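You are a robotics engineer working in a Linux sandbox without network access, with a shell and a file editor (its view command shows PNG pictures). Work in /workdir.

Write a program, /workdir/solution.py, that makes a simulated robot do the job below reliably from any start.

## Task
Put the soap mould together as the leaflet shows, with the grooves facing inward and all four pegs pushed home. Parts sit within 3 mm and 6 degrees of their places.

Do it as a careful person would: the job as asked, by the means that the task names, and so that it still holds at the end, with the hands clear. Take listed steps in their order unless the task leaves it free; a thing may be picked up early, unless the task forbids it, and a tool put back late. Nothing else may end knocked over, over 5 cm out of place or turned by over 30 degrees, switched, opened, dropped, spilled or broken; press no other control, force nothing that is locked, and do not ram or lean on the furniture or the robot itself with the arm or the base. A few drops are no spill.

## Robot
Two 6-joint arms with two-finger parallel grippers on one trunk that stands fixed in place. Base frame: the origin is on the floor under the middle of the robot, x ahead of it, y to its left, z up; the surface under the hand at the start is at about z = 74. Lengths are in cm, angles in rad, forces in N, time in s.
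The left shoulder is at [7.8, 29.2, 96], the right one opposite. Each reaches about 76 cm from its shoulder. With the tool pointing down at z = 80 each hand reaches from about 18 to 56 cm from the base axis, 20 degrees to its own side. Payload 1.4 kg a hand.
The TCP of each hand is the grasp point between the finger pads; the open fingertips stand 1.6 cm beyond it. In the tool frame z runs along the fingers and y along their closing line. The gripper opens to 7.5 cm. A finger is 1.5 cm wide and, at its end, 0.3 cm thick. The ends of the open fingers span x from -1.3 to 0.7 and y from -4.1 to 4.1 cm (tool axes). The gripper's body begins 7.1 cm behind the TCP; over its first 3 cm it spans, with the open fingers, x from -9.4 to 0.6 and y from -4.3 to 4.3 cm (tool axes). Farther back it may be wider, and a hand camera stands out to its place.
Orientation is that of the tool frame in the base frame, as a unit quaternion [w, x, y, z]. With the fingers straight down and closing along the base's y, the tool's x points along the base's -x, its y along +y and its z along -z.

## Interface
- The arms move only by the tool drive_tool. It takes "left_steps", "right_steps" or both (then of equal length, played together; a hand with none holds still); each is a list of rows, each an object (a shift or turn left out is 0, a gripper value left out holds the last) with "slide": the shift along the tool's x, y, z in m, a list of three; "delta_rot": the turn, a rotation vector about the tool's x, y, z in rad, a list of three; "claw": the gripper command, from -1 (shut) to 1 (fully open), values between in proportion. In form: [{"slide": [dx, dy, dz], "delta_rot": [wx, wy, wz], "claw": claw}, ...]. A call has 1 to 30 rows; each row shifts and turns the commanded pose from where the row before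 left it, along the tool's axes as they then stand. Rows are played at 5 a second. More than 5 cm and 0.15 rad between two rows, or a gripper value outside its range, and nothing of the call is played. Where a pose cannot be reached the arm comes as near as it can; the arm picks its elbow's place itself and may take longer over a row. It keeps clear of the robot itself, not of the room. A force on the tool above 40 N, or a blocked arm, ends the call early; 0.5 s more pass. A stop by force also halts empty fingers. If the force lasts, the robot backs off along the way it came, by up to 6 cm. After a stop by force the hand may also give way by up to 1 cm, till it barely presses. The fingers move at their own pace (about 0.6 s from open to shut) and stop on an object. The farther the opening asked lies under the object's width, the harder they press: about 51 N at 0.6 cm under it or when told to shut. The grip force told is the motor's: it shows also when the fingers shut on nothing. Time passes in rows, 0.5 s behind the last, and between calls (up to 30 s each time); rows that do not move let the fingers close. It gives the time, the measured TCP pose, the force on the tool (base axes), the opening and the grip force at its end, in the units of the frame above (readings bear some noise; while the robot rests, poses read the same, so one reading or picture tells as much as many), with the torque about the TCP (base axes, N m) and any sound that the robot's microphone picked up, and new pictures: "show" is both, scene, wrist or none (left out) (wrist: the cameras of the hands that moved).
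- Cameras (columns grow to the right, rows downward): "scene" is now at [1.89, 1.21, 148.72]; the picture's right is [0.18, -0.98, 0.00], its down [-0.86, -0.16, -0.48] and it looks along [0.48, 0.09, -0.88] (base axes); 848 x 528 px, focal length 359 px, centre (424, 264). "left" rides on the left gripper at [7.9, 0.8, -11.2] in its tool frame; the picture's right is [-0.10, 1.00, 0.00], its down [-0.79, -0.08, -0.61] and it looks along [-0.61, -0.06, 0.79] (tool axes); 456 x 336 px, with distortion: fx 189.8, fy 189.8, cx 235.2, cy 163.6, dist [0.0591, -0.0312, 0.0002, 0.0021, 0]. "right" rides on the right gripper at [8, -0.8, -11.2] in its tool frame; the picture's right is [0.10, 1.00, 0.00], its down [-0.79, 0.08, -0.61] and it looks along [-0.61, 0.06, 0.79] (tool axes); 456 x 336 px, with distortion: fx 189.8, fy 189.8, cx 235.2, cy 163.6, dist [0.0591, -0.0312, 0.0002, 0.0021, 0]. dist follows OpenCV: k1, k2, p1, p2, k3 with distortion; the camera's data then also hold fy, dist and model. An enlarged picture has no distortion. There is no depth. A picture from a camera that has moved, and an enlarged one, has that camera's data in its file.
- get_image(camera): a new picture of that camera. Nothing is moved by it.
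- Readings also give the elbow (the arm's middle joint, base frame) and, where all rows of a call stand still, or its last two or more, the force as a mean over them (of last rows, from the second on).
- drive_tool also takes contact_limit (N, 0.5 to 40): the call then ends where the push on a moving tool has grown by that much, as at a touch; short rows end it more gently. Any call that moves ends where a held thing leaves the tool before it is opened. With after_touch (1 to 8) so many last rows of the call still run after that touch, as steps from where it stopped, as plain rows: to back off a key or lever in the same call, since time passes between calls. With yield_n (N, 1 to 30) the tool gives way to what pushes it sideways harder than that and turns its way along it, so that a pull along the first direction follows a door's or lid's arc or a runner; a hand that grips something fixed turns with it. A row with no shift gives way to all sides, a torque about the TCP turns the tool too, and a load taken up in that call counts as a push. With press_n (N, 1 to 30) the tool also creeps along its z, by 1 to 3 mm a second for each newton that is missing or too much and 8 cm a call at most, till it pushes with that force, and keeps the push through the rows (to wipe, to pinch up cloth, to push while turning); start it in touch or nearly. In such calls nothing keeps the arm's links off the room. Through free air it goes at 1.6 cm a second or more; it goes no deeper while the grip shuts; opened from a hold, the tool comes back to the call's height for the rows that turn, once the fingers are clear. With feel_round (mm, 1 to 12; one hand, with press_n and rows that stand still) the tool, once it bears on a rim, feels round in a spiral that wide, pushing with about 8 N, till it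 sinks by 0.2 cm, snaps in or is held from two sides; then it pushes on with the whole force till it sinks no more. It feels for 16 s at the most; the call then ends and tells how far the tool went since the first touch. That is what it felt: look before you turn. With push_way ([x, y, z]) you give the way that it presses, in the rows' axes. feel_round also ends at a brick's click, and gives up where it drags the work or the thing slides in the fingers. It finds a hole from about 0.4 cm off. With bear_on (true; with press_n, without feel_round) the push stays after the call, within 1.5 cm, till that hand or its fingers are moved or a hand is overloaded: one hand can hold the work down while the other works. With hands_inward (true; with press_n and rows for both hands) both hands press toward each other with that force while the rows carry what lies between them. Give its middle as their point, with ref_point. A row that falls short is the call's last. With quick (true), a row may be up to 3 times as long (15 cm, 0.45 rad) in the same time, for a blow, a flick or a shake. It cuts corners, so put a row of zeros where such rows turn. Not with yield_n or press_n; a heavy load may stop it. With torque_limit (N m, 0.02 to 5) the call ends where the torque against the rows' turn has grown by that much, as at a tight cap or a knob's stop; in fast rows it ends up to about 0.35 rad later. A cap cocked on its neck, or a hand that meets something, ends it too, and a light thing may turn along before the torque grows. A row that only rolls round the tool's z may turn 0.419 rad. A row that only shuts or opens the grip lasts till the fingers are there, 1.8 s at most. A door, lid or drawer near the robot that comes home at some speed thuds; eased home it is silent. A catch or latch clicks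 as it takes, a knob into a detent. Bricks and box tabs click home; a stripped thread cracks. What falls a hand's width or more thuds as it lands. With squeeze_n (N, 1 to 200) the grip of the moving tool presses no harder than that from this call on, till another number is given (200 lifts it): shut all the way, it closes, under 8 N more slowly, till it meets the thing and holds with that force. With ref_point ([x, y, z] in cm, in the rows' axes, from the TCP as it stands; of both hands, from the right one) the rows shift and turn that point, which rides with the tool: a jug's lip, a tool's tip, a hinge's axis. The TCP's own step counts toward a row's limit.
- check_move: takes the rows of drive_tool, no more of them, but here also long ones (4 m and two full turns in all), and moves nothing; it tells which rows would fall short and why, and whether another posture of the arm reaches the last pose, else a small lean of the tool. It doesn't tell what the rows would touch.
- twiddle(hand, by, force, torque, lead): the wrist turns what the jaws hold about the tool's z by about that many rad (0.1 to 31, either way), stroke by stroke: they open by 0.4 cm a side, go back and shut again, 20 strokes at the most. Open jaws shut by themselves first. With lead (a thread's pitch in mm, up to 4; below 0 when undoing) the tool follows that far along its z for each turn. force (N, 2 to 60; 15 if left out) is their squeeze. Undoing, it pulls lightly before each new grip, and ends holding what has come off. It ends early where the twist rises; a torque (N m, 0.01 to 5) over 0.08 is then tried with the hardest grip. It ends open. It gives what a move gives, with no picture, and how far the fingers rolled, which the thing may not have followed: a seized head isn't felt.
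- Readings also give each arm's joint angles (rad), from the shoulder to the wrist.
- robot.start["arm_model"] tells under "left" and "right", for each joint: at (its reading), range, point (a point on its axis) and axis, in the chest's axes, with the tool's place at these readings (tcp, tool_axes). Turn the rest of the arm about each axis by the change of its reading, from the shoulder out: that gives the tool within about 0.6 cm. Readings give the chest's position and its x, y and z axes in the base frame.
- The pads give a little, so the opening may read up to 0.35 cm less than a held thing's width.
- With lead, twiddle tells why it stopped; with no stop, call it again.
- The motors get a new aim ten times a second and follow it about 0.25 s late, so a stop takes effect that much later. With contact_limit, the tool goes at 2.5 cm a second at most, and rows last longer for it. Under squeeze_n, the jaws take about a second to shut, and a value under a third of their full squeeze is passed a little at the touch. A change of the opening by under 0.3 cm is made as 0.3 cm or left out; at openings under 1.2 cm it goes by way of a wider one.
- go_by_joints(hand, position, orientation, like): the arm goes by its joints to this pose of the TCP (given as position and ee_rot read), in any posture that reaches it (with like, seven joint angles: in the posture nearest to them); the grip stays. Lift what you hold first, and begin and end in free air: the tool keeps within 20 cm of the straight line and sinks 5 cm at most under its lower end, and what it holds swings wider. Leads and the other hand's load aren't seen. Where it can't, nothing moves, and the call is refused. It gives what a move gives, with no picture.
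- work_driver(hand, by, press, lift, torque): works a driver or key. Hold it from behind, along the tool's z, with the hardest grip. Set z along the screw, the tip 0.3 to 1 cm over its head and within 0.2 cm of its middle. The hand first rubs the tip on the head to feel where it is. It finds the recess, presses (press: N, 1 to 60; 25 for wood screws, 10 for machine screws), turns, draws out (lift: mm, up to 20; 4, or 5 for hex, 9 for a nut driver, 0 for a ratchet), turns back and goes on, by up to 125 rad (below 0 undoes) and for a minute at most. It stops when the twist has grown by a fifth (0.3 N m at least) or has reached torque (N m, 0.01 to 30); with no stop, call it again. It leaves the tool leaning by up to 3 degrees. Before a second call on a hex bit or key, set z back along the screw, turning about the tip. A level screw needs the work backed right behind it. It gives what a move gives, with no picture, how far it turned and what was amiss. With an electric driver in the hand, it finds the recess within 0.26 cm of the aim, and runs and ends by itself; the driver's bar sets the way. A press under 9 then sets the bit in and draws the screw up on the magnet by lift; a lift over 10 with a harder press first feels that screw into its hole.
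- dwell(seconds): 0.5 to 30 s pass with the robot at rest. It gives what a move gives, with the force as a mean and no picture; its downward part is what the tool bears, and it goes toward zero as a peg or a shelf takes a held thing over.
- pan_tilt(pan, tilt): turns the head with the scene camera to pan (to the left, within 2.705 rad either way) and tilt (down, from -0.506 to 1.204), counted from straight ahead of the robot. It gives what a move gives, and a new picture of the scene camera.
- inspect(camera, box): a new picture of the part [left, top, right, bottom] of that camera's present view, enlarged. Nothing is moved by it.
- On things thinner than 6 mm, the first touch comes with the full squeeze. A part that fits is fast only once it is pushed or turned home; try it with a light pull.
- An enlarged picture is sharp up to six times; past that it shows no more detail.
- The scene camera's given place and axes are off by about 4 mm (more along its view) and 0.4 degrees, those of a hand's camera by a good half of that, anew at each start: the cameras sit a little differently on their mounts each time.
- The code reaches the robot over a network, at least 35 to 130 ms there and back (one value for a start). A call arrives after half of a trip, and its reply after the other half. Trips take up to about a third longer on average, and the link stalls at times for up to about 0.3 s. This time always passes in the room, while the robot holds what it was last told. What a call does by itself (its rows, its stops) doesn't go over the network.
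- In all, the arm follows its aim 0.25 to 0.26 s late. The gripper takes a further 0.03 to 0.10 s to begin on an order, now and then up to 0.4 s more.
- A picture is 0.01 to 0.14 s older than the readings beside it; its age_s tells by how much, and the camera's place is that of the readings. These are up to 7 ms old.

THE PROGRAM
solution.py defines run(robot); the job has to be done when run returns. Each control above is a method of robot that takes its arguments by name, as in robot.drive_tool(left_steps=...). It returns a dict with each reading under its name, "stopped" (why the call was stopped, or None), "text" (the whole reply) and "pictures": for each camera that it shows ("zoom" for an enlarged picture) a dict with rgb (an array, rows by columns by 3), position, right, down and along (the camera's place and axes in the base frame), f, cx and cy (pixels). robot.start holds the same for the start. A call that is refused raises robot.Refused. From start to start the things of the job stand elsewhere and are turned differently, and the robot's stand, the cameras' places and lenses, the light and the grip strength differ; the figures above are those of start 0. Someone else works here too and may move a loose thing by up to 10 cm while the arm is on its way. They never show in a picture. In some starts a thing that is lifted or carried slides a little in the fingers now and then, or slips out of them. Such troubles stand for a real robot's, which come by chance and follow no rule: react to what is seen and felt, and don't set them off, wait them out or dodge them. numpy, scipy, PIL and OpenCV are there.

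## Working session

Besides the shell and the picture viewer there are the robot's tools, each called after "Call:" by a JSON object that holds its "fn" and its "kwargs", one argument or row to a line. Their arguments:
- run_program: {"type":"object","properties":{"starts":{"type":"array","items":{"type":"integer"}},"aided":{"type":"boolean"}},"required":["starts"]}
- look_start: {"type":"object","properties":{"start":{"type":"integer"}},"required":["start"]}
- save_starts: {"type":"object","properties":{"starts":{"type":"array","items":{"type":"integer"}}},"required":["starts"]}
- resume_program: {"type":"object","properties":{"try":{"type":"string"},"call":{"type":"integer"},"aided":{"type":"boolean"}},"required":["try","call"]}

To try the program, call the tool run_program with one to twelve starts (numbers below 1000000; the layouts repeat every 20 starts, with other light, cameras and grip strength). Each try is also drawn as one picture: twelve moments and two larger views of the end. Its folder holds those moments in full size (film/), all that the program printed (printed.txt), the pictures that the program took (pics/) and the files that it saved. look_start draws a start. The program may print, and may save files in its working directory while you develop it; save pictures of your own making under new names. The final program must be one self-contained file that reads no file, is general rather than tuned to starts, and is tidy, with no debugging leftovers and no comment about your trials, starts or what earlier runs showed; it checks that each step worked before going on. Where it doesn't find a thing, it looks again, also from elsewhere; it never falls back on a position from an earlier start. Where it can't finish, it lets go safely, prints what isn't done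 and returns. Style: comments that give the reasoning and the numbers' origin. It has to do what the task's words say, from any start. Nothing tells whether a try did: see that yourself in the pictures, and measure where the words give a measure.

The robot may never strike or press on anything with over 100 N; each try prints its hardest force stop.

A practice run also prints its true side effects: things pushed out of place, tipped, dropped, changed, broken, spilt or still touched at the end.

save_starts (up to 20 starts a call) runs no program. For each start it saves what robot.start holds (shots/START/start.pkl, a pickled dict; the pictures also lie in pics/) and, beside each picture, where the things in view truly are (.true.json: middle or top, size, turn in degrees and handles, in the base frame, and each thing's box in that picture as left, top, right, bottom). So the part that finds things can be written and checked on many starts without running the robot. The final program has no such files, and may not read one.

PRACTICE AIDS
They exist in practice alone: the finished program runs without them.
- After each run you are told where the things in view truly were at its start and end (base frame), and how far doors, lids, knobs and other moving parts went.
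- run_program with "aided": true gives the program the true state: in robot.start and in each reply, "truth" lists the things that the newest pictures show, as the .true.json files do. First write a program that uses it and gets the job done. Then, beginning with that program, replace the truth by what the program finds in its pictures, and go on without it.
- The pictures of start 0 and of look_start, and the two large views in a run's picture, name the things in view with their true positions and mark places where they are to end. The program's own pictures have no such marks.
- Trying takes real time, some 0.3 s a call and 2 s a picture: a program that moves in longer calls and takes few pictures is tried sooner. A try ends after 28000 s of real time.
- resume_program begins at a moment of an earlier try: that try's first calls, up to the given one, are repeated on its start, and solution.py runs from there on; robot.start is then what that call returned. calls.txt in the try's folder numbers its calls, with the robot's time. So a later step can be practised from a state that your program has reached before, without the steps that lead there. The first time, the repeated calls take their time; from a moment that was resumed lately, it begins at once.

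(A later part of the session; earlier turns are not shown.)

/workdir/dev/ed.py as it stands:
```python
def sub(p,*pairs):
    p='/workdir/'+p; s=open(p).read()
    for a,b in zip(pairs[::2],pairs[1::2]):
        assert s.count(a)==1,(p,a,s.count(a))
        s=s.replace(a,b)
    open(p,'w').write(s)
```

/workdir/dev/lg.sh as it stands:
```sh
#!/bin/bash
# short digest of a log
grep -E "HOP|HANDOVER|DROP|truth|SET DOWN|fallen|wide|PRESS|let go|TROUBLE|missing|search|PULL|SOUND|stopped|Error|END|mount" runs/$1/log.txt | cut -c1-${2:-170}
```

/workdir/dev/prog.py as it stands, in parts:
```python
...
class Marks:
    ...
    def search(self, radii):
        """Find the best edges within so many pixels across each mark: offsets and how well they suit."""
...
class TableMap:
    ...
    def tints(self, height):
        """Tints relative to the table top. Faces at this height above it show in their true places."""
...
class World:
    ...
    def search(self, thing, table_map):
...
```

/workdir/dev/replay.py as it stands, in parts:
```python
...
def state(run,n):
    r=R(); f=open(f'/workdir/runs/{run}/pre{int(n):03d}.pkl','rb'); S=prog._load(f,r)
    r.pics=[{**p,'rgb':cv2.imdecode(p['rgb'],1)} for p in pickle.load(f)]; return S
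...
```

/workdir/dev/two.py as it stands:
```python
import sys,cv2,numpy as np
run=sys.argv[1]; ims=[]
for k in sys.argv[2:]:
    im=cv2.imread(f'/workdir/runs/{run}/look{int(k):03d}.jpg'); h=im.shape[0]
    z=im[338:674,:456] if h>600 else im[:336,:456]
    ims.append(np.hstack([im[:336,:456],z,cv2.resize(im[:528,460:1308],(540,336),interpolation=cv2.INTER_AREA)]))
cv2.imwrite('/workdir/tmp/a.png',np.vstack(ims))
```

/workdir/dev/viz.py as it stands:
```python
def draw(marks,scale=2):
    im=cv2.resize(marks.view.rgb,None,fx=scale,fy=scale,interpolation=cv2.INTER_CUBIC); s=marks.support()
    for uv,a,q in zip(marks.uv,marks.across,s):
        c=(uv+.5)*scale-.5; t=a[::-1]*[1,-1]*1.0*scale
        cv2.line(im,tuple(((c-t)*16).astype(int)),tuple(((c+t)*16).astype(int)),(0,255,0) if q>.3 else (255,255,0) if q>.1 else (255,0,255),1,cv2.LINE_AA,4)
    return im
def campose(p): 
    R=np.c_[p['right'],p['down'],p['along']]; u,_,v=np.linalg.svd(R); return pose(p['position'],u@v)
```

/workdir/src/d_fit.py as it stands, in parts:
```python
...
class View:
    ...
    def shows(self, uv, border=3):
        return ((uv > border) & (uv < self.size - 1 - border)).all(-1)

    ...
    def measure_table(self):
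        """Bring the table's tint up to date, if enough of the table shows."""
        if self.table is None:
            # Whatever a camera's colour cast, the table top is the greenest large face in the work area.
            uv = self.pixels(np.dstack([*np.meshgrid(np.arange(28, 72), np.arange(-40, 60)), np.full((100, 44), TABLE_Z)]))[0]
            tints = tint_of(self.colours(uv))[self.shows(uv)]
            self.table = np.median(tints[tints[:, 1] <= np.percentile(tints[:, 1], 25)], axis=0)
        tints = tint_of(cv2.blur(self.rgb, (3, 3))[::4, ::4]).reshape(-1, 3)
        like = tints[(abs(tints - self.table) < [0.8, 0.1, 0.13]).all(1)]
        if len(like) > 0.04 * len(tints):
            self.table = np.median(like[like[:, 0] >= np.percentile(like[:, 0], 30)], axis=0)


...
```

```bash
cd /workdir/dev && cat > q.py <<'E'
from replay import *
for run,ns in (('029_start2019',[2,20,60,100,130,140,145,148,150,152,153,154,155,156,160,170]),('029_start2009',range(2,125,8))):
  for n in ns:
    try: h,arm,*_=state(run,n)
    except Exception as e: continue
    w=h.world; print(run,n,[a.table for a in w.arms],w.table)
E
python q.py; grep -n "measure_table\|\.table\b" ../src/*.py
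```

```text
029_start2019 20 [array([ 5.17, -0.11,  0.09], dtype=float32), array([ 5.18, -0.09,  0.1 ], dtype=float32)] [ 5.12 -0.1   0.09]
029_start2019 60 [array([ 5.09, -0.11,  0.09], dtype=float32), array([ 5.18, -0.09,  0.1 ], dtype=float32)] [ 5.12 -0.1   0.09]
029_start2019 100 [array([ 5.22, -0.1 ,  0.1 ], dtype=float32), array([ 5.04, -0.1 ,  0.09], dtype=float32)] [ 5.12 -0.1   0.09]
029_start2019 130 [array([ 5.12, -0.1 ,  0.1 ], dtype=float32), array([ 5.17, -0.09,  0.1 ], dtype=float32)] [ 5.12 -0.1   0.09]
029_start2019 140 [array([ 5.21, -0.1 ,  0.1 ], dtype=float32), array([ 5.17, -0.09,  0.1 ], dtype=float32)] [ 5.12 -0.1   0.09]
029_start2019 145 [array([ 5.19, -0.1 ,  0.1 ], dtype=float32), array([ 5.17, -0.09,  0.1 ], dtype=float32)] [ 5.12 -0.1   0.09]
029_start2019 148 [array([ 5.15, -0.1 ,  0.1 ], dtype=float32), array([ 5.17, -0.09,  0.1 ], dtype=float32)] [ 5.12 -0.1   0.09]
029_start2019 150 [array([ 5.19, -0.1 ,  0.1 ], dtype=float32), array([ 5.17, -0.09,  0.1 ], dtype=float32)] [ 5.12 -0.1   0.09]
029_start2019 152 [array([ 5.21, -0.1 ,  0.09], dtype=float32), array([ 5.17, -0.09,  0.1 ], dtype=float32)] [ 5.12 -0.1   0.09]
029_start2019 153 [array([ 5.25, -0.1 ,  0.09], dtype=float32), array([ 5.17, -0.09,  0.1 ], dtype=float32)] [ 5.12 -0.1   0.09]
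029_start2019 154 [array([ 5.3 , -0.08,  0.08], dtype=float32), array([ 5.17, -0.09,  0.1 ], dtype=float32)] [ 5.12 -0.1   0.09]
029_start2019 155 [array([ 5.26, -0.03,  0.08], dtype=float32), array([ 5.17, -0.09,  0.1 ], dtype=float32)] [ 5.12 -0.1   0.09]
029_start2019 156 [array([5.38, 0.03, 0.1 ], dtype=float32), array([ 5.17, -0.09,  0.1 ], dtype=float32)] [ 5.12 -0.1   0.09]
029_start2019 160 [array([5.49, 0.03, 0.1 ], dtype=float32), array([ 5.17, -0.09,  0.1 ], dtype=float32)] [ 5.12 -0.1   0.09]
029_start2019 170 [array([5.54, 0.02, 0.1 ], dtype=float32), array([ 5.17, -0.09,  0.1 ], dtype=float32)] [ 5.12 -0.1   0.09]
029_start2009 10 [array([ 5.01, -0.09,  0.07], dtype=float32), array([ 5.02, -0.11,  0.07], dtype=float32)] [ 5.12 -0.08  0.11]
029_start2009 18 [array([ 5.01, -0.09,  0.06], dtype=float32), array([ 4.89, -0.11,  0.06], dtype=float32)] [ 5.12 -0.08  0.11]
029_start2009 26 [array([ 5.01, -0.08,  0.06], dtype=float32), array([ 4.91, -0.11,  0.06], dtype=float32)] [ 5.12 -0.08  0.11]
029_start2009 34 [array([ 5.03, -0.09,  0.06], dtype=float32), array([ 4.84, -0.11,  0.07], dtype=float32)] [ 5.12 -0.08  0.11]
029_start2009 42 [array([ 5.01, -0.09,  0.06], dtype=float32), array([ 4.94, -0.11,  0.07], dtype=float32)] [ 5.12 -0.08  0.11]
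029_start2009 50 [array([ 5.16, -0.09,  0.06], dtype=float32), array([ 4.94, -0.11,  0.07], dtype=float32)] [ 5.12 -0.08  0.11]
029_start2009 58 [array([ 4.99, -0.1 ,  0.07], dtype=float32), array([ 4.94, -0.11,  0.07], dtype=float32)] [ 5.12 -0.08  0.11]
029_start2009 66 [array([ 5.03, -0.09,  0.06], dtype=float32), array([ 4.92, -0.11,  0.07], dtype=float32)] [ 5.12 -0.08  0.11]
029_start2009 74 [array([ 5.03, -0.09,  0.06], dtype=float32), array([ 4.91, -0.11,  0.07], dtype=float32)] [ 5.12 -0.08  0.11]
029_start2009 82 [array([ 5.07, -0.08,  0.07], dtype=float32), array([ 5.  , -0.11,  0.07], dtype=float32)] [ 5.12 -0.08  0.11]
029_start2009 90 [array([ 5.07, -0.08,  0.07], dtype=float32), array([ 4.94, -0.11,  0.06], dtype=float32)] [ 5.12 -0.08  0.11]
029_start2009 98 [array([ 4.99, -0.09,  0.07], dtype=float32), array([ 4.93, -0.11,  0.07], dtype=float32)] [ 5.12 -0.08  0.11]
029_start2009 106 [array([ 5.03, -0.09,  0.07], dtype=float32), array([ 4.87, -0.11,  0.07], dtype=float32)] [ 5.12 -0.08  0.11]
029_start2009 114 [array([ 5.02, -0.09,  0.07], dtype=float32), array([ 4.95, -0.11,  0.06], dtype=float32)] [ 5.12 -0.08  0.11]
029_start2009 122 [array([ 4.99, -0.09,  0.07], dtype=float32), array([ 4.97, -0.11,  0.07], dtype=float32)] [ 5.12 -0.08  0.11]
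../src/d_fit.py:37:        self.camera, self.table, self.bare, self.rgb = camera, table, bare, picture["rgb"]
../src/d_fit.py:57:    def measure_table(self):
../src/d_fit.py:59:        if self.table is None:
../src/d_fit.py:63:            self.table = np.median(tints[tints[:, 1] <= np.percentile(tints[:, 1], 25)], axis=0)
../src/d_fit.py:65:        like = tints[(abs(tints - self.table) < [0.8, 0.1, 0.13]).all(1)]
../src/d_fit.py:67:            self.table = np.median(like[like[:, 0] >= np.percentile(like[:, 0], 30)], axis=0)
../src/d_fit.py:161:        tint = tint_of(colour) - self.view.table
../src/e_survey.py:26:                layer[use], inmost[use] = tint_of(seen[use]) - view.table, border[use]
../src/f_arm.py:80:        self.table, self.acquainted = None, False
../src/g_world.py:157:        self.head = self.picture = self.table = self.map = None
../src/g_world.py:193:        view.measure_table()
../src/g_world.py:194:        self.table = view.table
../src/g_world.py:209:        view = View(picture, camera, self.table, self.bare)
../src/g_world.py:210:        view.measure_table()
../src/g_world.py:216:        view = View(picture, camera, arm.table, self.bare)
../src/g_world.py:218:            view.measure_table()
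../src/g_world.py:219:            arm.table = view.table
```

```bash
cd /workdir && python - <<'E'
import sys; sys.path.insert(0,'dev')
from ed import sub
sub('src/d_fit.py',
'''        """Bring the table's tint up to date, if enough of the table shows."""
        if self.table is None:
''','''        """Bring the table's brightness up to date, if enough of it shows. Its hue is taken only once for each
        camera, or it could creep from look to look toward that of the walls."""
        first = self.table is None
        if first:
''',
'''        like = tints[(abs(tints - self.table) < [0.8, 0.1, 0.13]).all(1)]
        if len(like) > 0.04 * len(tints):
            self.table = np.median(like[like[:, 0] >= np.percentile(like[:, 0], 30)], axis=0)
''','''        like = tints[(abs(tints - self.table) < [0.8, 0.1 if first else 0.05, 0.13]).all(1)]
        if len(like) > 0.04 * len(tints):
            seen = np.median(like[like[:, 0] >= np.percentile(like[:, 0], 30)], axis=0)
            self.table = np.where([True, first, first], seen, self.table)
''')
E
dev/lg.sh 029_start2009 150 | grep -v "let go" | sed -n '18,75p'
```

```text
 378 HOP side board 2 left at -4, heading 0, pitch -10 -> side board at (0, 8) 6.57 1
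 395    move l 21 gap 0.00 by [-20.90 -18.76 11.09] lag [21.02 18.79 -2.46 | 8.7 -1.2 -86.1] F [2, 1, 0] stopped in row 5 (left hand): the held thing 
 395 TROUBLE the side board 2 is no longer in the left hand 
 405 search side board 2 0.53 False [43.48 35.81 74.00] -173.46 0.00
 405    truth ([43.3, 36.3, 76.5], 7.0, 0) mine [43.48 35.81 76.50]
 410 HOP side board 2 left at -2, heading 0, pitch -15 -> side board at (0, 8) 6.95 1
 483 HOP side board 1 left at 0, heading 0, pitch 10 -> side board at (0, -8) 4.00 1
 556 HOP peg 1 right at 0, heading 0, pitch 25 -> peg at (-13, 9) 8.37 2
 626 HOP peg 1 left at 0, heading 0, pitch 10 -> peg at (13, -9) 4.00 1
 659 DROP peg 1 12 16 [46.77 18.59 85.27] 75.78
 662 TROUBLE the peg 1 is no longer in the left hand 
 676 fallen 1/0.21/80.3 -0/0.00/74.8 2/0.26/74.8 -0/0.20/74.8 -4/0.13/74.6 -3/0.16/77.6 -0/0.00/74.8
 676 search peg 1 0.00 False [46.61 18.67 85.13] 75.74 0.37
 676    truth mine [46.63 18.69 88.83]
 683 HOP peg 2 right at 0, heading 0, pitch 25 -> peg at (-13, 9) 8.40 2
 702 DROP peg 2 10 20 [53.09 -12.30 85.77] -141.40
 703    SOUND heard thud
 704 TROUBLE the peg 2 is no longer in the right hand 
 717 fallen 113/1.13/74.5 25/0.43/75.0 1/0.24/74.8 0/0.20/74.8 -4/0.13/74.6
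 717 search peg 1 1.13 True [53.59 -11.95 74.42] 9.42 86.02
 717    truth ([57.1, -10.8, 74.7], -79.0, 86) mine [57.23 -11.32 74.67]
 719 fallen 1/0.24/74.8 0/0.20/80.8 -0/0.00/74.9 -3/0.18/81.4 -0/0.00/74.8 0/0.20/74.8 3/0.31/78.5 -0/0.00/75.1
 719 search peg 2 0.31 True [40.90 26.46 79.21] 169.59 91.60
 719    truth mine [44.59 26.16 79.11]
 727 TROUBLE no peg can be brought to its place 
 736 fallen 2/0.25/74.9 -4/0.17/81.5 -0/0.00/74.8 1/0.22/74.7 0/0.20/80.9 -0/0.00/75.0 1/0.24/78.5 -0/0.00/75.1
 736 search peg 2 0.00 False [40.93 26.48 79.22] 169.73 91.64
 736    truth mine [44.62 26.17 79.11]
 743 HOP peg 3 right at 0, heading 0, pitch 25 -> peg at (-13, 9) 8.53 2
 766 DROP peg 3 12 19 [46.82 -5.27 85.92] -125.20
 768    SOUND heard thud
 769 TROUBLE the peg 3 is no longer in the right hand 
 781 fallen 115/0.92/74.5 26/0.42/75.3 3/0.28/74.9 1/0.21/74.8 -2/0.18/81.9 -0/0.00/75.0
 781 search peg 2 0.92 True [49.75 -9.95 74.40] -3.24 85.81
 781    truth ([53.3, -9.6, 74.7], -92.0, 86) mine [53.44 -10.12 74.67]
 783 fallen 3/0.28/74.9 -5/0.15/81.1 -0/0.00/74.8 1/0.21/80.9 -0/0.00/75.0 0/0.21/74.8 -19/0.01/73.8
 783 search peg 3 0.28 True [46.78 -5.13 85.96] -125.13 1.66
 783    truth mine [46.85 -5.06 89.66]
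 790 HOP peg 4 right at 0, heading 0, pitch 30 -> peg at (-13, 9) 8.65 2
 857 HOP peg 4 left at 0, heading 0, pitch 10 -> peg at (13, -9) 4.00 1
 927 HANDOVER peg 2 0.30 right flat at -1, heading 180, pitch 15 -> at 0, heading 0, pitch 10 0.00 0.52 [35.00 -12.00 92.00] 75.00 45.00
 996 HOP peg 2 left at 0, heading 0, pitch 10 -> peg at (-13, -9) 7.46 1
1080 HANDOVER peg 1 0.30 right flat at -1, heading 180, pitch 15 -> at 0, heading 0, pitch 5 0.00 0.56 [35.00 -12.00 92.00] 75.00 60.00
1142 TROUBLE the left hand's camera does not show what it should 
1156 fallen 4/0.25/81.3 -0/0.00/74.7 1/0.22/74.7 1/0.22/74.8 -19/0.01/73.8 1/0.22/77.5 -0/0.00/74.8
1156 search peg 3 0.25 True [46.78 -5.13 85.96] -125.13 1.66
1156    truth mine [46.85 -5.06 89.66]
1164 HANDOVER peg 1 0.30 right flat at -1, heading 180, pitch 15 -> at 0, heading 0, pitch 15 0.00 0.04 [35.00 -12.00 92.00] 75.00 45.00
1204 TROUBLE the left hand's camera does not show what it should 
1218 fallen -1/0.19/80.4 -0/0.00/74.9 2/0.26/74.8 -0/0.19/74.7 -19/0.01/73.8 -3/0.16/77.5 -0/0.00/74.8
1218 search peg 3 0.00 False [46.78 -5.13 85.96] -125.13 1.66
1218    truth mine [46.85 -5.06 89.66]
1224 SET DOWN peg 1 None
1247 fallen 37/1.00/74.5 5/0.33/74.8 1/0.24/74.7 1/0.22/74.8 36/0.98/75.0
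1247 search peg 1 1.00 True [35.36 -42.73 74.43] -28.93 86.20
1247    truth ([38.6, -43.9, 74.7], -118.0, 86) mine [38.61 -44.48 74.68]
1248 fallen 1/0.22/74.8 1/0.24/74.7 3/0.23/80.9 -0/0.00/74.8 5/0.28/79.5 -0/0.00/74.8 -1/0.19/81.5 -0/0.00/74.8
1249 search peg 3 0.28 True [46.78 -5.13 85.96] -125.13 1.66
```

```bash
cd /workdir && grep -A14 "^1080 HANDOVER" runs/029_start2009/log.txt | cut -c1-180; n=$(grep -m1 " lost " runs/029_start2009/log.txt | awk '{print $NF}'); python dev/two.py 029_start2009 $((n-1)) $n; ls runs/029_start2009/film
```

```text
1080 HANDOVER peg 1 0.30 right flat at -1, heading 180, pitch 15 -> at 0, heading 0, pitch 5 0.00 0.56 [35.00 -12.00 92.00] 75.00 60.00
1086    move l 32 gap 3.65 by [-37.78 53.21 11.59] lag [ 0.13  0.03 -0.09 | 0.1  0.0 -0.1] F [1, 2, 3] 
1091    move r 29 open 2.2 gap 2.23 by [42.34 44.79 -11.27] lag [ 0.19 -0.33 -0.12 | 0.4  0.2 -0.1] F [-4, 0, 0] 
1093    look 121 r un 203 sup 0.53 0.54 low 0.24 hand [ 0.04  0.06  0.03 | 0.0 -0.1 -0.1] peg 1 [-0.08  0.03 -0.05 | 0.1  0.1 -0.0] 0.65
1095    move r 4 gap 2.23 by [-0.30 0.65 -7.51] lag [ 0.00 -0.44 -0.16 | 0.3  0.2 -0.1] F [0, 0, 0] 
1097    look 122 r un 8 sup 0.51 0.53 low 0.26 hand [-0.06 -0.22  0.02 | 0.1  0.1  0.3] peg 1 [-0.04  0.02 -0.02 |-0.1 -0.0  0.0] 0.62
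1098    move r 4 gap 2.23 by [0.53 0.78 -2.89] lag [ 0.03 -0.41 -0.22 | 0.3  0.4 -0.5] F [-2, -1, 0] 
1100    look 123 r un 3 sup 0.50 0.52 low 0.25 hand [-0.00  0.04  0.02 |-0.1  0.2 -0.1] peg 1 [ 0.03 -0.01  0.01 | 0.1  0.0 -0.0] 0.41
1102    move r 2 open 0.0 gap 0.72 by [-0.03 0.41 0.22] lag [ 0.09 -0.39 -0.27 | 0.2  0.1 -0.0] F [-1, -1, 0] 
1103    move r 2 gap 0.72 by [-0.13 0.32 1.09] lag [ 0.08 -0.32 -0.47 |-0.1  0.5 -0.1] F [0, 0, 0] 
1108    move r 17 gap 0.72 by [-19.83 0.20 17.46] lag [ 0.08 -0.39 -0.55 |-0.0  0.4 -0.6] F [3, 0, 0] 
1111    look 124 r un 51 sup 0.46 0.44 0.51 low 0.32 hand [ 0.06  0.07 -0.02 | 0.0 -0.2 -0.2] grasp [-0.07  0.02 -0.01 | 0.1  0.8  0.3] 0.59
1112    move r 1 gap 0.72 by [-0.10 0.70 0.87] lag [ 0.10 -0.40 -0.33 |-0.1  0.3 -0.3] F [4, 1, -1] 
1121    move l 33 open 3.6 gap 3.65 by [26.50 -55.60 5.58] lag [ 0.28  0.19  0.21 |-0.3  0.1  0.2] F [-1, 0, -1] 
1123 weak 0.11 30
00_0s.png
01_56s.png
02_98s.png
03_128s.png
04_188s.png
05_264s.png
06_364s.png
07_507s.png
08_707s.png
09_837s.png
10_988s.png
11_1104s.png
```

View /workdir/tmp/a.png

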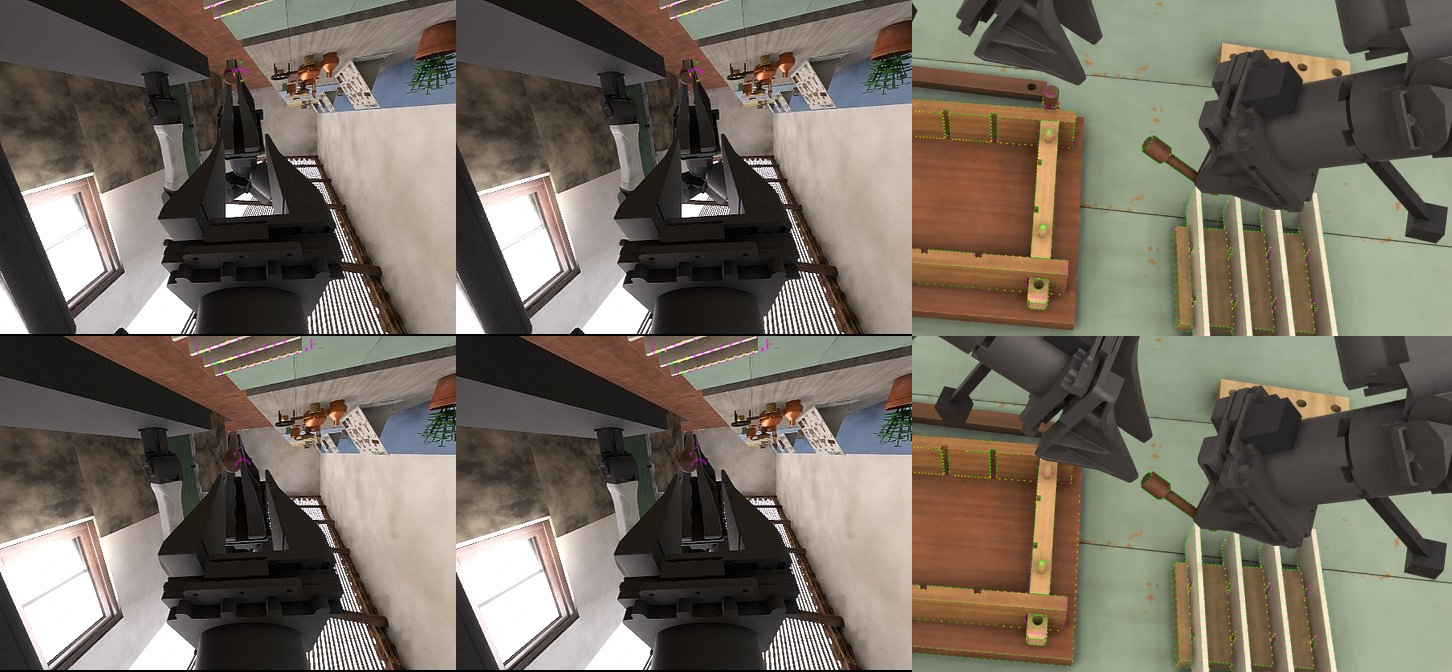

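```bash
cd /workdir && cat > dev/drops.sh <<'E'
#!/bin/bash
# what became of each drop: first search, truth and the next steps
for r in "$@"; do echo "== $r"; awk '/DROP|no longer in/{if($2=="DROP"||!d){print; n=0; s=0; on=1}; d=($2=="DROP"); next} on&&/ search | truth /{if(s<2){print}; s++; next} on&&/HOP|HANDOVER|TROUBLE|SET DOWN|NUDGE|PULL|SHIFT/{if($0!~last||last==""){print; n++}; if(n>=3) on=0}' runs/$r/log.txt | sed -E 's/^ *[0-9]+ //; s/(\.[0-9])[0-9]/\1/g' | cut -c1-140 | uniq; done
E
chmod +x dev/drops.sh; dev/drops.sh 029_start200{0,1,2,4,5,6,7,8}
```

```text
== 029_start2000
DROP peg 1 21 22 [30.8 1.5 85.1] -89.7
search peg 1 0.3 True [33.0 80.2 74.8] -178.9 89.8
   truth mine [29.3 80.2 74.8]
HANDOVER peg 1 0.3 left flat at -1, heading 180, pitch -15 -> at 0, heading 0, pitch 40 0.0 5.3 [35.0 0.0 92.0] -90.0 15.0
TROUBLE the peg 1 is not where it was 
HOP peg 2 right at 0, heading 0, pitch 20 -> peg at (13, -9) 8.3 2
DROP peg 3 5 27 [59.3 -22.5 84.9] 156.2
search peg 3 0.7 True [58.6 -22.5 77.1] -21.6 89.2
   truth ([60.0, -22.7, 80.5], -114.0, 0) mine [62.1 -23.9 77.1]
TROUBLE no peg can be brought to its place 
HOP peg 4 right at 0, heading 0, pitch 45 -> peg at (-13, -9) 6.0 1
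HANDOVER peg 1 0.3 left flat at -1, heading 180, pitch -15 -> at 0, heading 0, pitch 45 0.0 7.4 [41.0 0.0 92.0] -90.0 15.0
== 029_start2001
DROP peg 4 22 35 [36.6 -11.0 86.1] -165.3
search peg 4 0.6 True [27.9 -10.0 74.5] -160.6 87.7
   truth ([24.0, -11.3, 74.7], 102.0, 86) mine [24.4 -11.2 74.7]
TROUBLE no peg can be brought to its place 
== 029_start2002
TROUBLE the end board 2 is no longer in the right hand 
search end board 2 0.5 True [61.0 -36.6 74.9] 84.8 89.7
   truth ([65.5, -37.1, 74.9], 177.0, 90) mine [64.6 -37.0 74.9]
TROUBLE no end board can be brought to its place 
== 029_start2004
DROP peg 4 15 24 [54.3 12.1 85.4] 117.2
search peg 4 0.3 True [84.8 79.5 74.9] -170.7 91.4
   truth ([46.4, 2.1, 74.7], -136.0, 86) mine [88.5 80.0 74.9]
TROUBLE no peg can be brought to its place 
HOP peg 1 right at 0, heading 0, pitch 10 -> peg at (-13, 9) 8.0 2
HOP peg 1 left at 0, heading 0, pitch 10 -> peg at (13, -9) 4.0 1
DROP peg 1 7 15 [32.3 7.0 85.6] 49.7
search peg 1 0.3 True [84.2 79.3 74.9] -170.1 91.2
   truth ([46.4, 2.1, 74.7], -136.0, 86) mine [87.9 80.0 74.8]
TROUBLE no peg can be brought to its place 
HOP peg 2 right at 0, heading 0, pitch 10 -> peg at (-13, 9) 8.0 2
HOP peg 2 left at 0, heading 0, pitch 10 -> peg at (13, -9) 4.0 1
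== 029_start2005
DROP peg 3 7 17 [56.5 -11.1 85.6] -147.6
search peg 3 0.9 True [56.5 -10.6 74.4] 14.2 85.9
   truth ([60.3, -9.3, 74.7], -77.0, 86) mine [60.1 -9.6 74.6]
HANDOVER peg 3 0.3 right flat at -1, heading 180, pitch 30 -> at 0, heading 0, pitch 10 0.0 2.3 [35.0 -12.0 92.0] 75.0 60.0
TROUBLE the peg 3 is no longer in the right hand 
search peg 3 1.0 True [30.4 -17.8 74.6] 84.3 88.5
   truth ([31.1, -13.8, 74.7], 173.0, 86) mine [30.8 -14.2 74.7]
HOP peg 4 right at 0, heading 0, pitch 35 -> peg at (13, -9) 5.0 1
HANDOVER peg 3 0.3 right flat at -1, heading 180, pitch 0 -> at 0, heading 0, pitch 15 75.0 0.1 [35.0 -12.0 92.0] 60.0 60.0
HOP peg 3 left at 0, heading 0, pitch 15 -> peg at (13, 9) 7.0 1
DROP short divider 1 7 8 [39.7 19.4 85.0] -176.4
search short divider 1 0.5 True [66.0 17.3 78.0] 77.8 139.8
   truth ([38.5, 19.8, 83.3], -86.0, 0) mine [67.6 17.0 76.1]
TROUBLE no short divider can be brought to its place 
HOP short divider 2 right at 0, heading 0, pitch 20 -> short divider at (7, 0) 8.1 2
HOP short divider 2 left at 0, heading 0, pitch 10 -> short divider at (-7, 0) 4.0 1
DROP short divider 2 3 8 [40.5 8.2 85.0] -176.5
search short divider 2 0.5 True [62.4 15.9 82.0] 77.9 140.3
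   truth ([42.8, 8.7, 83.3], -87.0, 0) ([38.5, 19.7, 83.3], -86.0, 0) mine [64.0 15.6 80.0]
TROUBLE no short divider can be brought to its place 
HOP short divider 3 right at 0, heading 0, pitch 20 -> short divider at (7, 0) 8.1 2
HOP short divider 3 left at 0, heading 0, pitch 10 -> short divider at (-7, 0) 4.0 1
== 029_start2006
DROP peg 1 14 30 [63.1 -21.9 86.1] 150.3
search peg 1 1.0 True [63.2 -22.2 74.5] -54.1 87.6
   truth mine [65.4 -25.2 74.7]
HANDOVER peg 1 0.3 right flat at -0, heading 0, pitch -30 -> at 0, heading 0, pitch 10 0.0 6.0 [41.0 -12.0 92.0] 90.0 60.0
HOP peg 1 left at 0, heading 0, pitch 10 -> peg at (-13, 9) 8.2 2
HOP peg 1 right at 0, heading 0, pitch 20 -> peg at (-13, -9) 4.2 1
DROP peg 3 22 27 [40.6 12.5 85.0] -140.9
search peg 3 0.3 True [40.6 12.5 85.0] -141.0 1.1
   truth ([38.6, 9.9, 76.5], -46.0, 86) mine [40.6 12.5 88.7]
HOP peg 4 right at 0, heading 0, pitch 30 -> peg at (13, 9) 4.8 1
TROUBLE no peg can be brought to its place 
HANDOVER peg 3 0.3 left flat at -1, heading 180, pitch 0 -> at 0, heading 0, pitch 10 240.0 0.0 [41.0 0.0 92.0] -90.0 45.0
== 029_start2007
DROP peg 3 17 25 [50.4 -14.6 85.2] 167.0
search peg 3 1.0 True [52.1 -15.3 74.4] -23.8 86.1
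   truth ([55.9, -17.3, 74.7], 58.0, 86) mine [55.5 -16.8 74.6]
HANDOVER peg 3 0.3 right flat at -1, heading 180, pitch 15 -> at 0, heading 0, pitch 10 0.0 0.5 [35.0 -12.0 92.0] 75.0 45.0
HOP peg 3 left at 0, heading 0, pitch 10 -> peg at (-13, 9) 8.1 2
HOP peg 3 right at 0, heading 0, pitch 20 -> peg at (-13, -9) 4.1 1
DROP peg 4 32 35 [29.7 -6.5 85.1] -100.8
search peg 4 0.7 True [29.3 -5.8 76.1] 75.8 91.1
   truth ([28.6, -10.0, 76.1], -162.0, 105) mine [28.3 -9.4 76.0]
TROUBLE no peg can be brought to its place 
DROP long divider 2 16 21 [40.3 16.8 85.3] 115.5
search long divider 2 0.6 True [39.9 17.2 81.0] 117.6 67.9
   truth ([42.3, 17.9, 82.0], -62.0, 67) mine [42.0 18.3 82.0]
HANDOVER long divider 2 0.3 left flat at -5, heading 0, pitch 0 -> at 0, heading 0, pitch 25 180.0 0.9 [41.0 0.0 92.0] 30.0 30.0
HOP long divider 2 right at 0, heading 0, pitch 25 -> long divider at (0, 3) 4.1 1
HOP short divider 3 right at 0, heading 0, pitch 35 -> short divider at (7, 0) 5.3 1
DROP short divider 1 11 25 [42.9 -28.0 87.0] 173.2
search short divider 1 0.5 True [63.0 -8.3 78.0] 93.3 141.1
   truth ([43.9, -28.3, 78.1], -96.0, 13) mine [64.5 -8.2 76.1]
TROUBLE no short divider can be brought to its place 
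HOP short divider 2 right at 0, heading 0, pitch 25 -> short divider at (2, 0) 4.4 1
HOP short divider 4 right at 0, heading 0, pitch 15 -> short divider at (-2, 0) 4.0 1
== 029_start2008
DROP peg 3 8 14 [56.1 -18.7 85.2] 175.5
search peg 3 1.0 True [56.8 -18.6 74.4] 2.8 86.1
   truth ([60.3, -18.1, 74.7], -89.0, 86) mine [60.5 -18.4 74.6]
HANDOVER peg 3 0.3 right flat at -1, heading 180, pitch 15 -> at 0, heading 0, pitch 10 0.0 0.8 [35.0 -12.0 92.0] 75.0 60.0
HOP peg 3 left at 0, heading 0, pitch 10 -> peg at (-13, 9) 8.1 2
HOP peg 3 right at 0, heading 0, pitch 20 -> peg at (-13, -9) 4.1 1
DROP short divider 4 12 15 [41.7 -5.0 85.7] 179.1
search short divider 4 0.5 True [68.8 18.0 77.8] 87.7 137.8
   truth ([39.8, -4.5, 80.9], -92.0, 22) mine [70.5 18.0 76.0]
TROUBLE no short divider can be brought to its place 
```

```bash
cd /workdir && python - <<'E'
import glob,re
tot=0
for r in sorted(glob.glob('runs/0*/log.txt')):
    if int(r[5:8])<17: continue
    L=open(r).read().splitlines(); hop=0; out=[]
    for i,l in enumerate(L):
        if ' HOP ' in l or ' HANDOVER ' in l: hop+=1; name=' '.join(l.split()[2:11])
        if 'no longer in' in l and not any('DROP' in x for x in L[max(i-5,0):i]):
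            m=re.search(r'move . (\d+) .*row (\d+)',L[i-1]); out.append(f'hop {hop} {name} rows {m and m.groups()} {"thud" if "thud" in L[i-2] else ""}')
    tot+=hop
    if out: print(r.split('/')[1],hop,out)
print(tot)
E
grep -B22 -m1 "TROUBLE" runs/029_start2002/log.txt | cut -c1-200 | tail -14
```

```text
017_start24 11 ["hop 5 side board 2 left at 0, heading 0, pitch rows ('23', '4') "]
018_start28 13 ["hop 3 end board 2 right at 0, heading 180, pitch rows ('12', '8') ", "hop 4 end board 2 right at 0, heading 180, pitch rows ('11', '4') "]
018_start32 3 ["hop 1 end board 2 right at 4, heading 0, pitch rows ('21', '8') "]
021_start41 18 ["hop 3 side board 2 left at -6, heading 0, pitch rows ('22', '4') "]
021_start42 25 ["hop 2 end board 1 left at 0, heading 0, pitch rows ('18', '9') "]
021_start43 12 ["hop 2 end board 1 left at 0, heading 180, pitch rows ('16', '5') ", "hop 3 end board 1 left at 0, heading 180, pitch rows ('17', '6') "]
021_start46 19 ["hop 4 side board 1 left at 4, heading 0, pitch rows ('27', '8') "]
021_start49 19 ["hop 1 end board 1 left at 0, heading 180, pitch rows ('17', '4') "]
024_start44 5 ["hop 4 end board 2 right at 0, heading 180, pitch rows ('25', '10') thud"]
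025_start63 23 ["hop 2 end board 1 left at 0, heading 180, pitch rows ('16', '5') "]
025_start73 22 ["hop 13 short divider 3 left at -1, heading 0, pitch rows ('20', '14') thud"]
025_start74 22 ["hop 20 batten 1 left at 0, heading 0, pitch 25 rows ('22', '6') "]
025_start76 18 ["hop 1 end board 1 left at 0, heading 180, pitch rows ('22', '20') thud", "hop 2 end board 1 left at 0, heading 0, pitch rows ('24', '5') "]
029_start2002 3 ["hop 3 end board 2 right at 5, heading 255, pitch rows ('26', '9') "]
029_start2005 24 ["hop 10 peg 3 0.30 right flat at -1, heading 180, rows ('17', '16') thud"]
029_start2009 22 ["hop 4 side board 2 left at -4, heading 0, pitch rows ('21', '5') ", "hop 18 peg 1 0.30 right flat at -1, heading 180, rows ('28', '16') thud"]
758
 257 HOP end board 2 right at 5, heading 255, pitch 30 -> a free place at (45, -39) 14.64 2
 262    move l 24 gap 3.15 by [-30.88 38.59 15.26] lag [-0.02  0.09  0.03 | 0.0  0.2 -0.1] F [-1, 0, 0] 
 265    move r 24 open 2.2 gap 2.25 by [48.12 22.14 -11.41] lag [-0.12  0.05  0.06 |-0.0  0.2  0.4] F [-4, 0, 0] 
 267    look 24 r un 200 sup 0.57 0.60 low 0.40 hand [ 0.16  0.06 -0.11 |-0.3  0.1  0.1] end board 2 [-0.01 -0.00 -0.00 | 0.0 -0.0 -0.0] 0.58
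 268    move r 1 gap 2.25 by [0.34 -0.20 -2.52] lag [-0.13  0.04  0.13 |-0.1  0.1  0.1] F [-3, 0, 1] 
 269    look 25 r un 3 sup 0.55 0.60 low 0.40 hand [-0.04 -0.02 -0.05 |-0.0 -0.1  0.0] end board 2 [-0.01 -0.00 -0.00 | 0.0  0.0 -0.0] 0.58
 270    move r 4 gap 2.25 by [1.05 -0.38 -3.13] lag [-0.15  0.12  0.11 |-0.1  0.0 -0.1] F [1, 0, 0] 
 272    look 26 r un 3 sup 0.52 0.60 low 0.39 hand [ 0.08  0.09  0.05 | 0.1  0.0 -0.0] end board 2 [ 0.01  0.01 -0.00 | 0.0 -0.0  0.0] 0.56
 273    move r 1 gap 2.25 by [0.17 -0.24 -0.03] lag [-0.19  0.13  0.04 |-0.2  0.1 -0.1] F [1, 0, 0] 
 274    look 27 r un 0 sup 0.50 0.60 low 0.39 hand [-0.01 -0.00  0.00 | 0.0 -0.0 -0.0] end board 2 [ 0.00 -0.00 -0.00 | 0.0 -0.0 -0.0] 0.55
 275    move r 2 open 0.0 gap 0.72 by [0.19 -0.13 -0.04] lag [-0.19  0.05  0.01 |-0.2  0.1  0.1] F [0, 0, 0] 
 276    move r 2 gap 0.72 by [0.10 -0.06 0.82] lag [-0.35  0.07 -0.42 |-0.2  0.7 -0.1] F [1, 0, -2] 
 279    move r 26 gap 0.00 by [-9.84 -5.64 10.60] lag [ 8.89  5.21  1.26 |-0.8 -1.6 -92.2] F [0, -1, 0] stopped in row 9 (right hand): the held thing left the tool; the commanded pose is now the measu
 279 TROUBLE the end board 2 is no longer in the right hand 
```

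```bash
cd /workdir; ls; wc -l src/*.py; ls dev; ls runs | tail -30; df -h . | tail -1
```

```text
data
dev
pics
runs
shots
solution.py
src
src_018
start0
tmp
   169 src/a_geom.py
   171 src/b_shape.py
   104 src/c_parts.py
   265 src/d_fit.py
    93 src/e_survey.py
   172 src/f_arm.py
   435 src/g_world.py
   398 src/h_plan.py
   425 src/i_hands.py
   225 src/j_job.py
  2457 total
__pycache__
ba.py
base0.py
bench.py
build.py
cal0.py
cal1.py
cal2.py
callmap.py
chart0.py
chk.py
data.py
det0.py
det1.py
drops.json
drops.sh
ed.py
err0.py
err1.py
err2.py
fake.py
fall0.py
fing.py
ghost.py
hooks.py
inner.py
job0.py
kin0.py
lags.py
lay.py
lg.sh
lib.py
mont.py
one.py
ortho.py
ortho2.py
peg12.py
plan0.py
prog.py
pull0.py
q.py
replay.py
shapes_p.py
stat1.py
stat2.py
sysid.py
t1.py
thick.py
two.py
viz.py
023_start55
024_start44
024_start48
024_start56
024_start57
024_start58
024_start59
025_start63
025_start70
025_start71
025_start72
025_start73
025_start74
025_start75
025_start76
025_start77
025_start78
026_start75
027_start75
028_start75
029_start2000
029_start2001
029_start2002
029_start2004
029_start2005
029_start2006
029_start2007
029_start2008
029_start2009
029_start2019
/dev/vda        252G   11G   72G  13% /
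```

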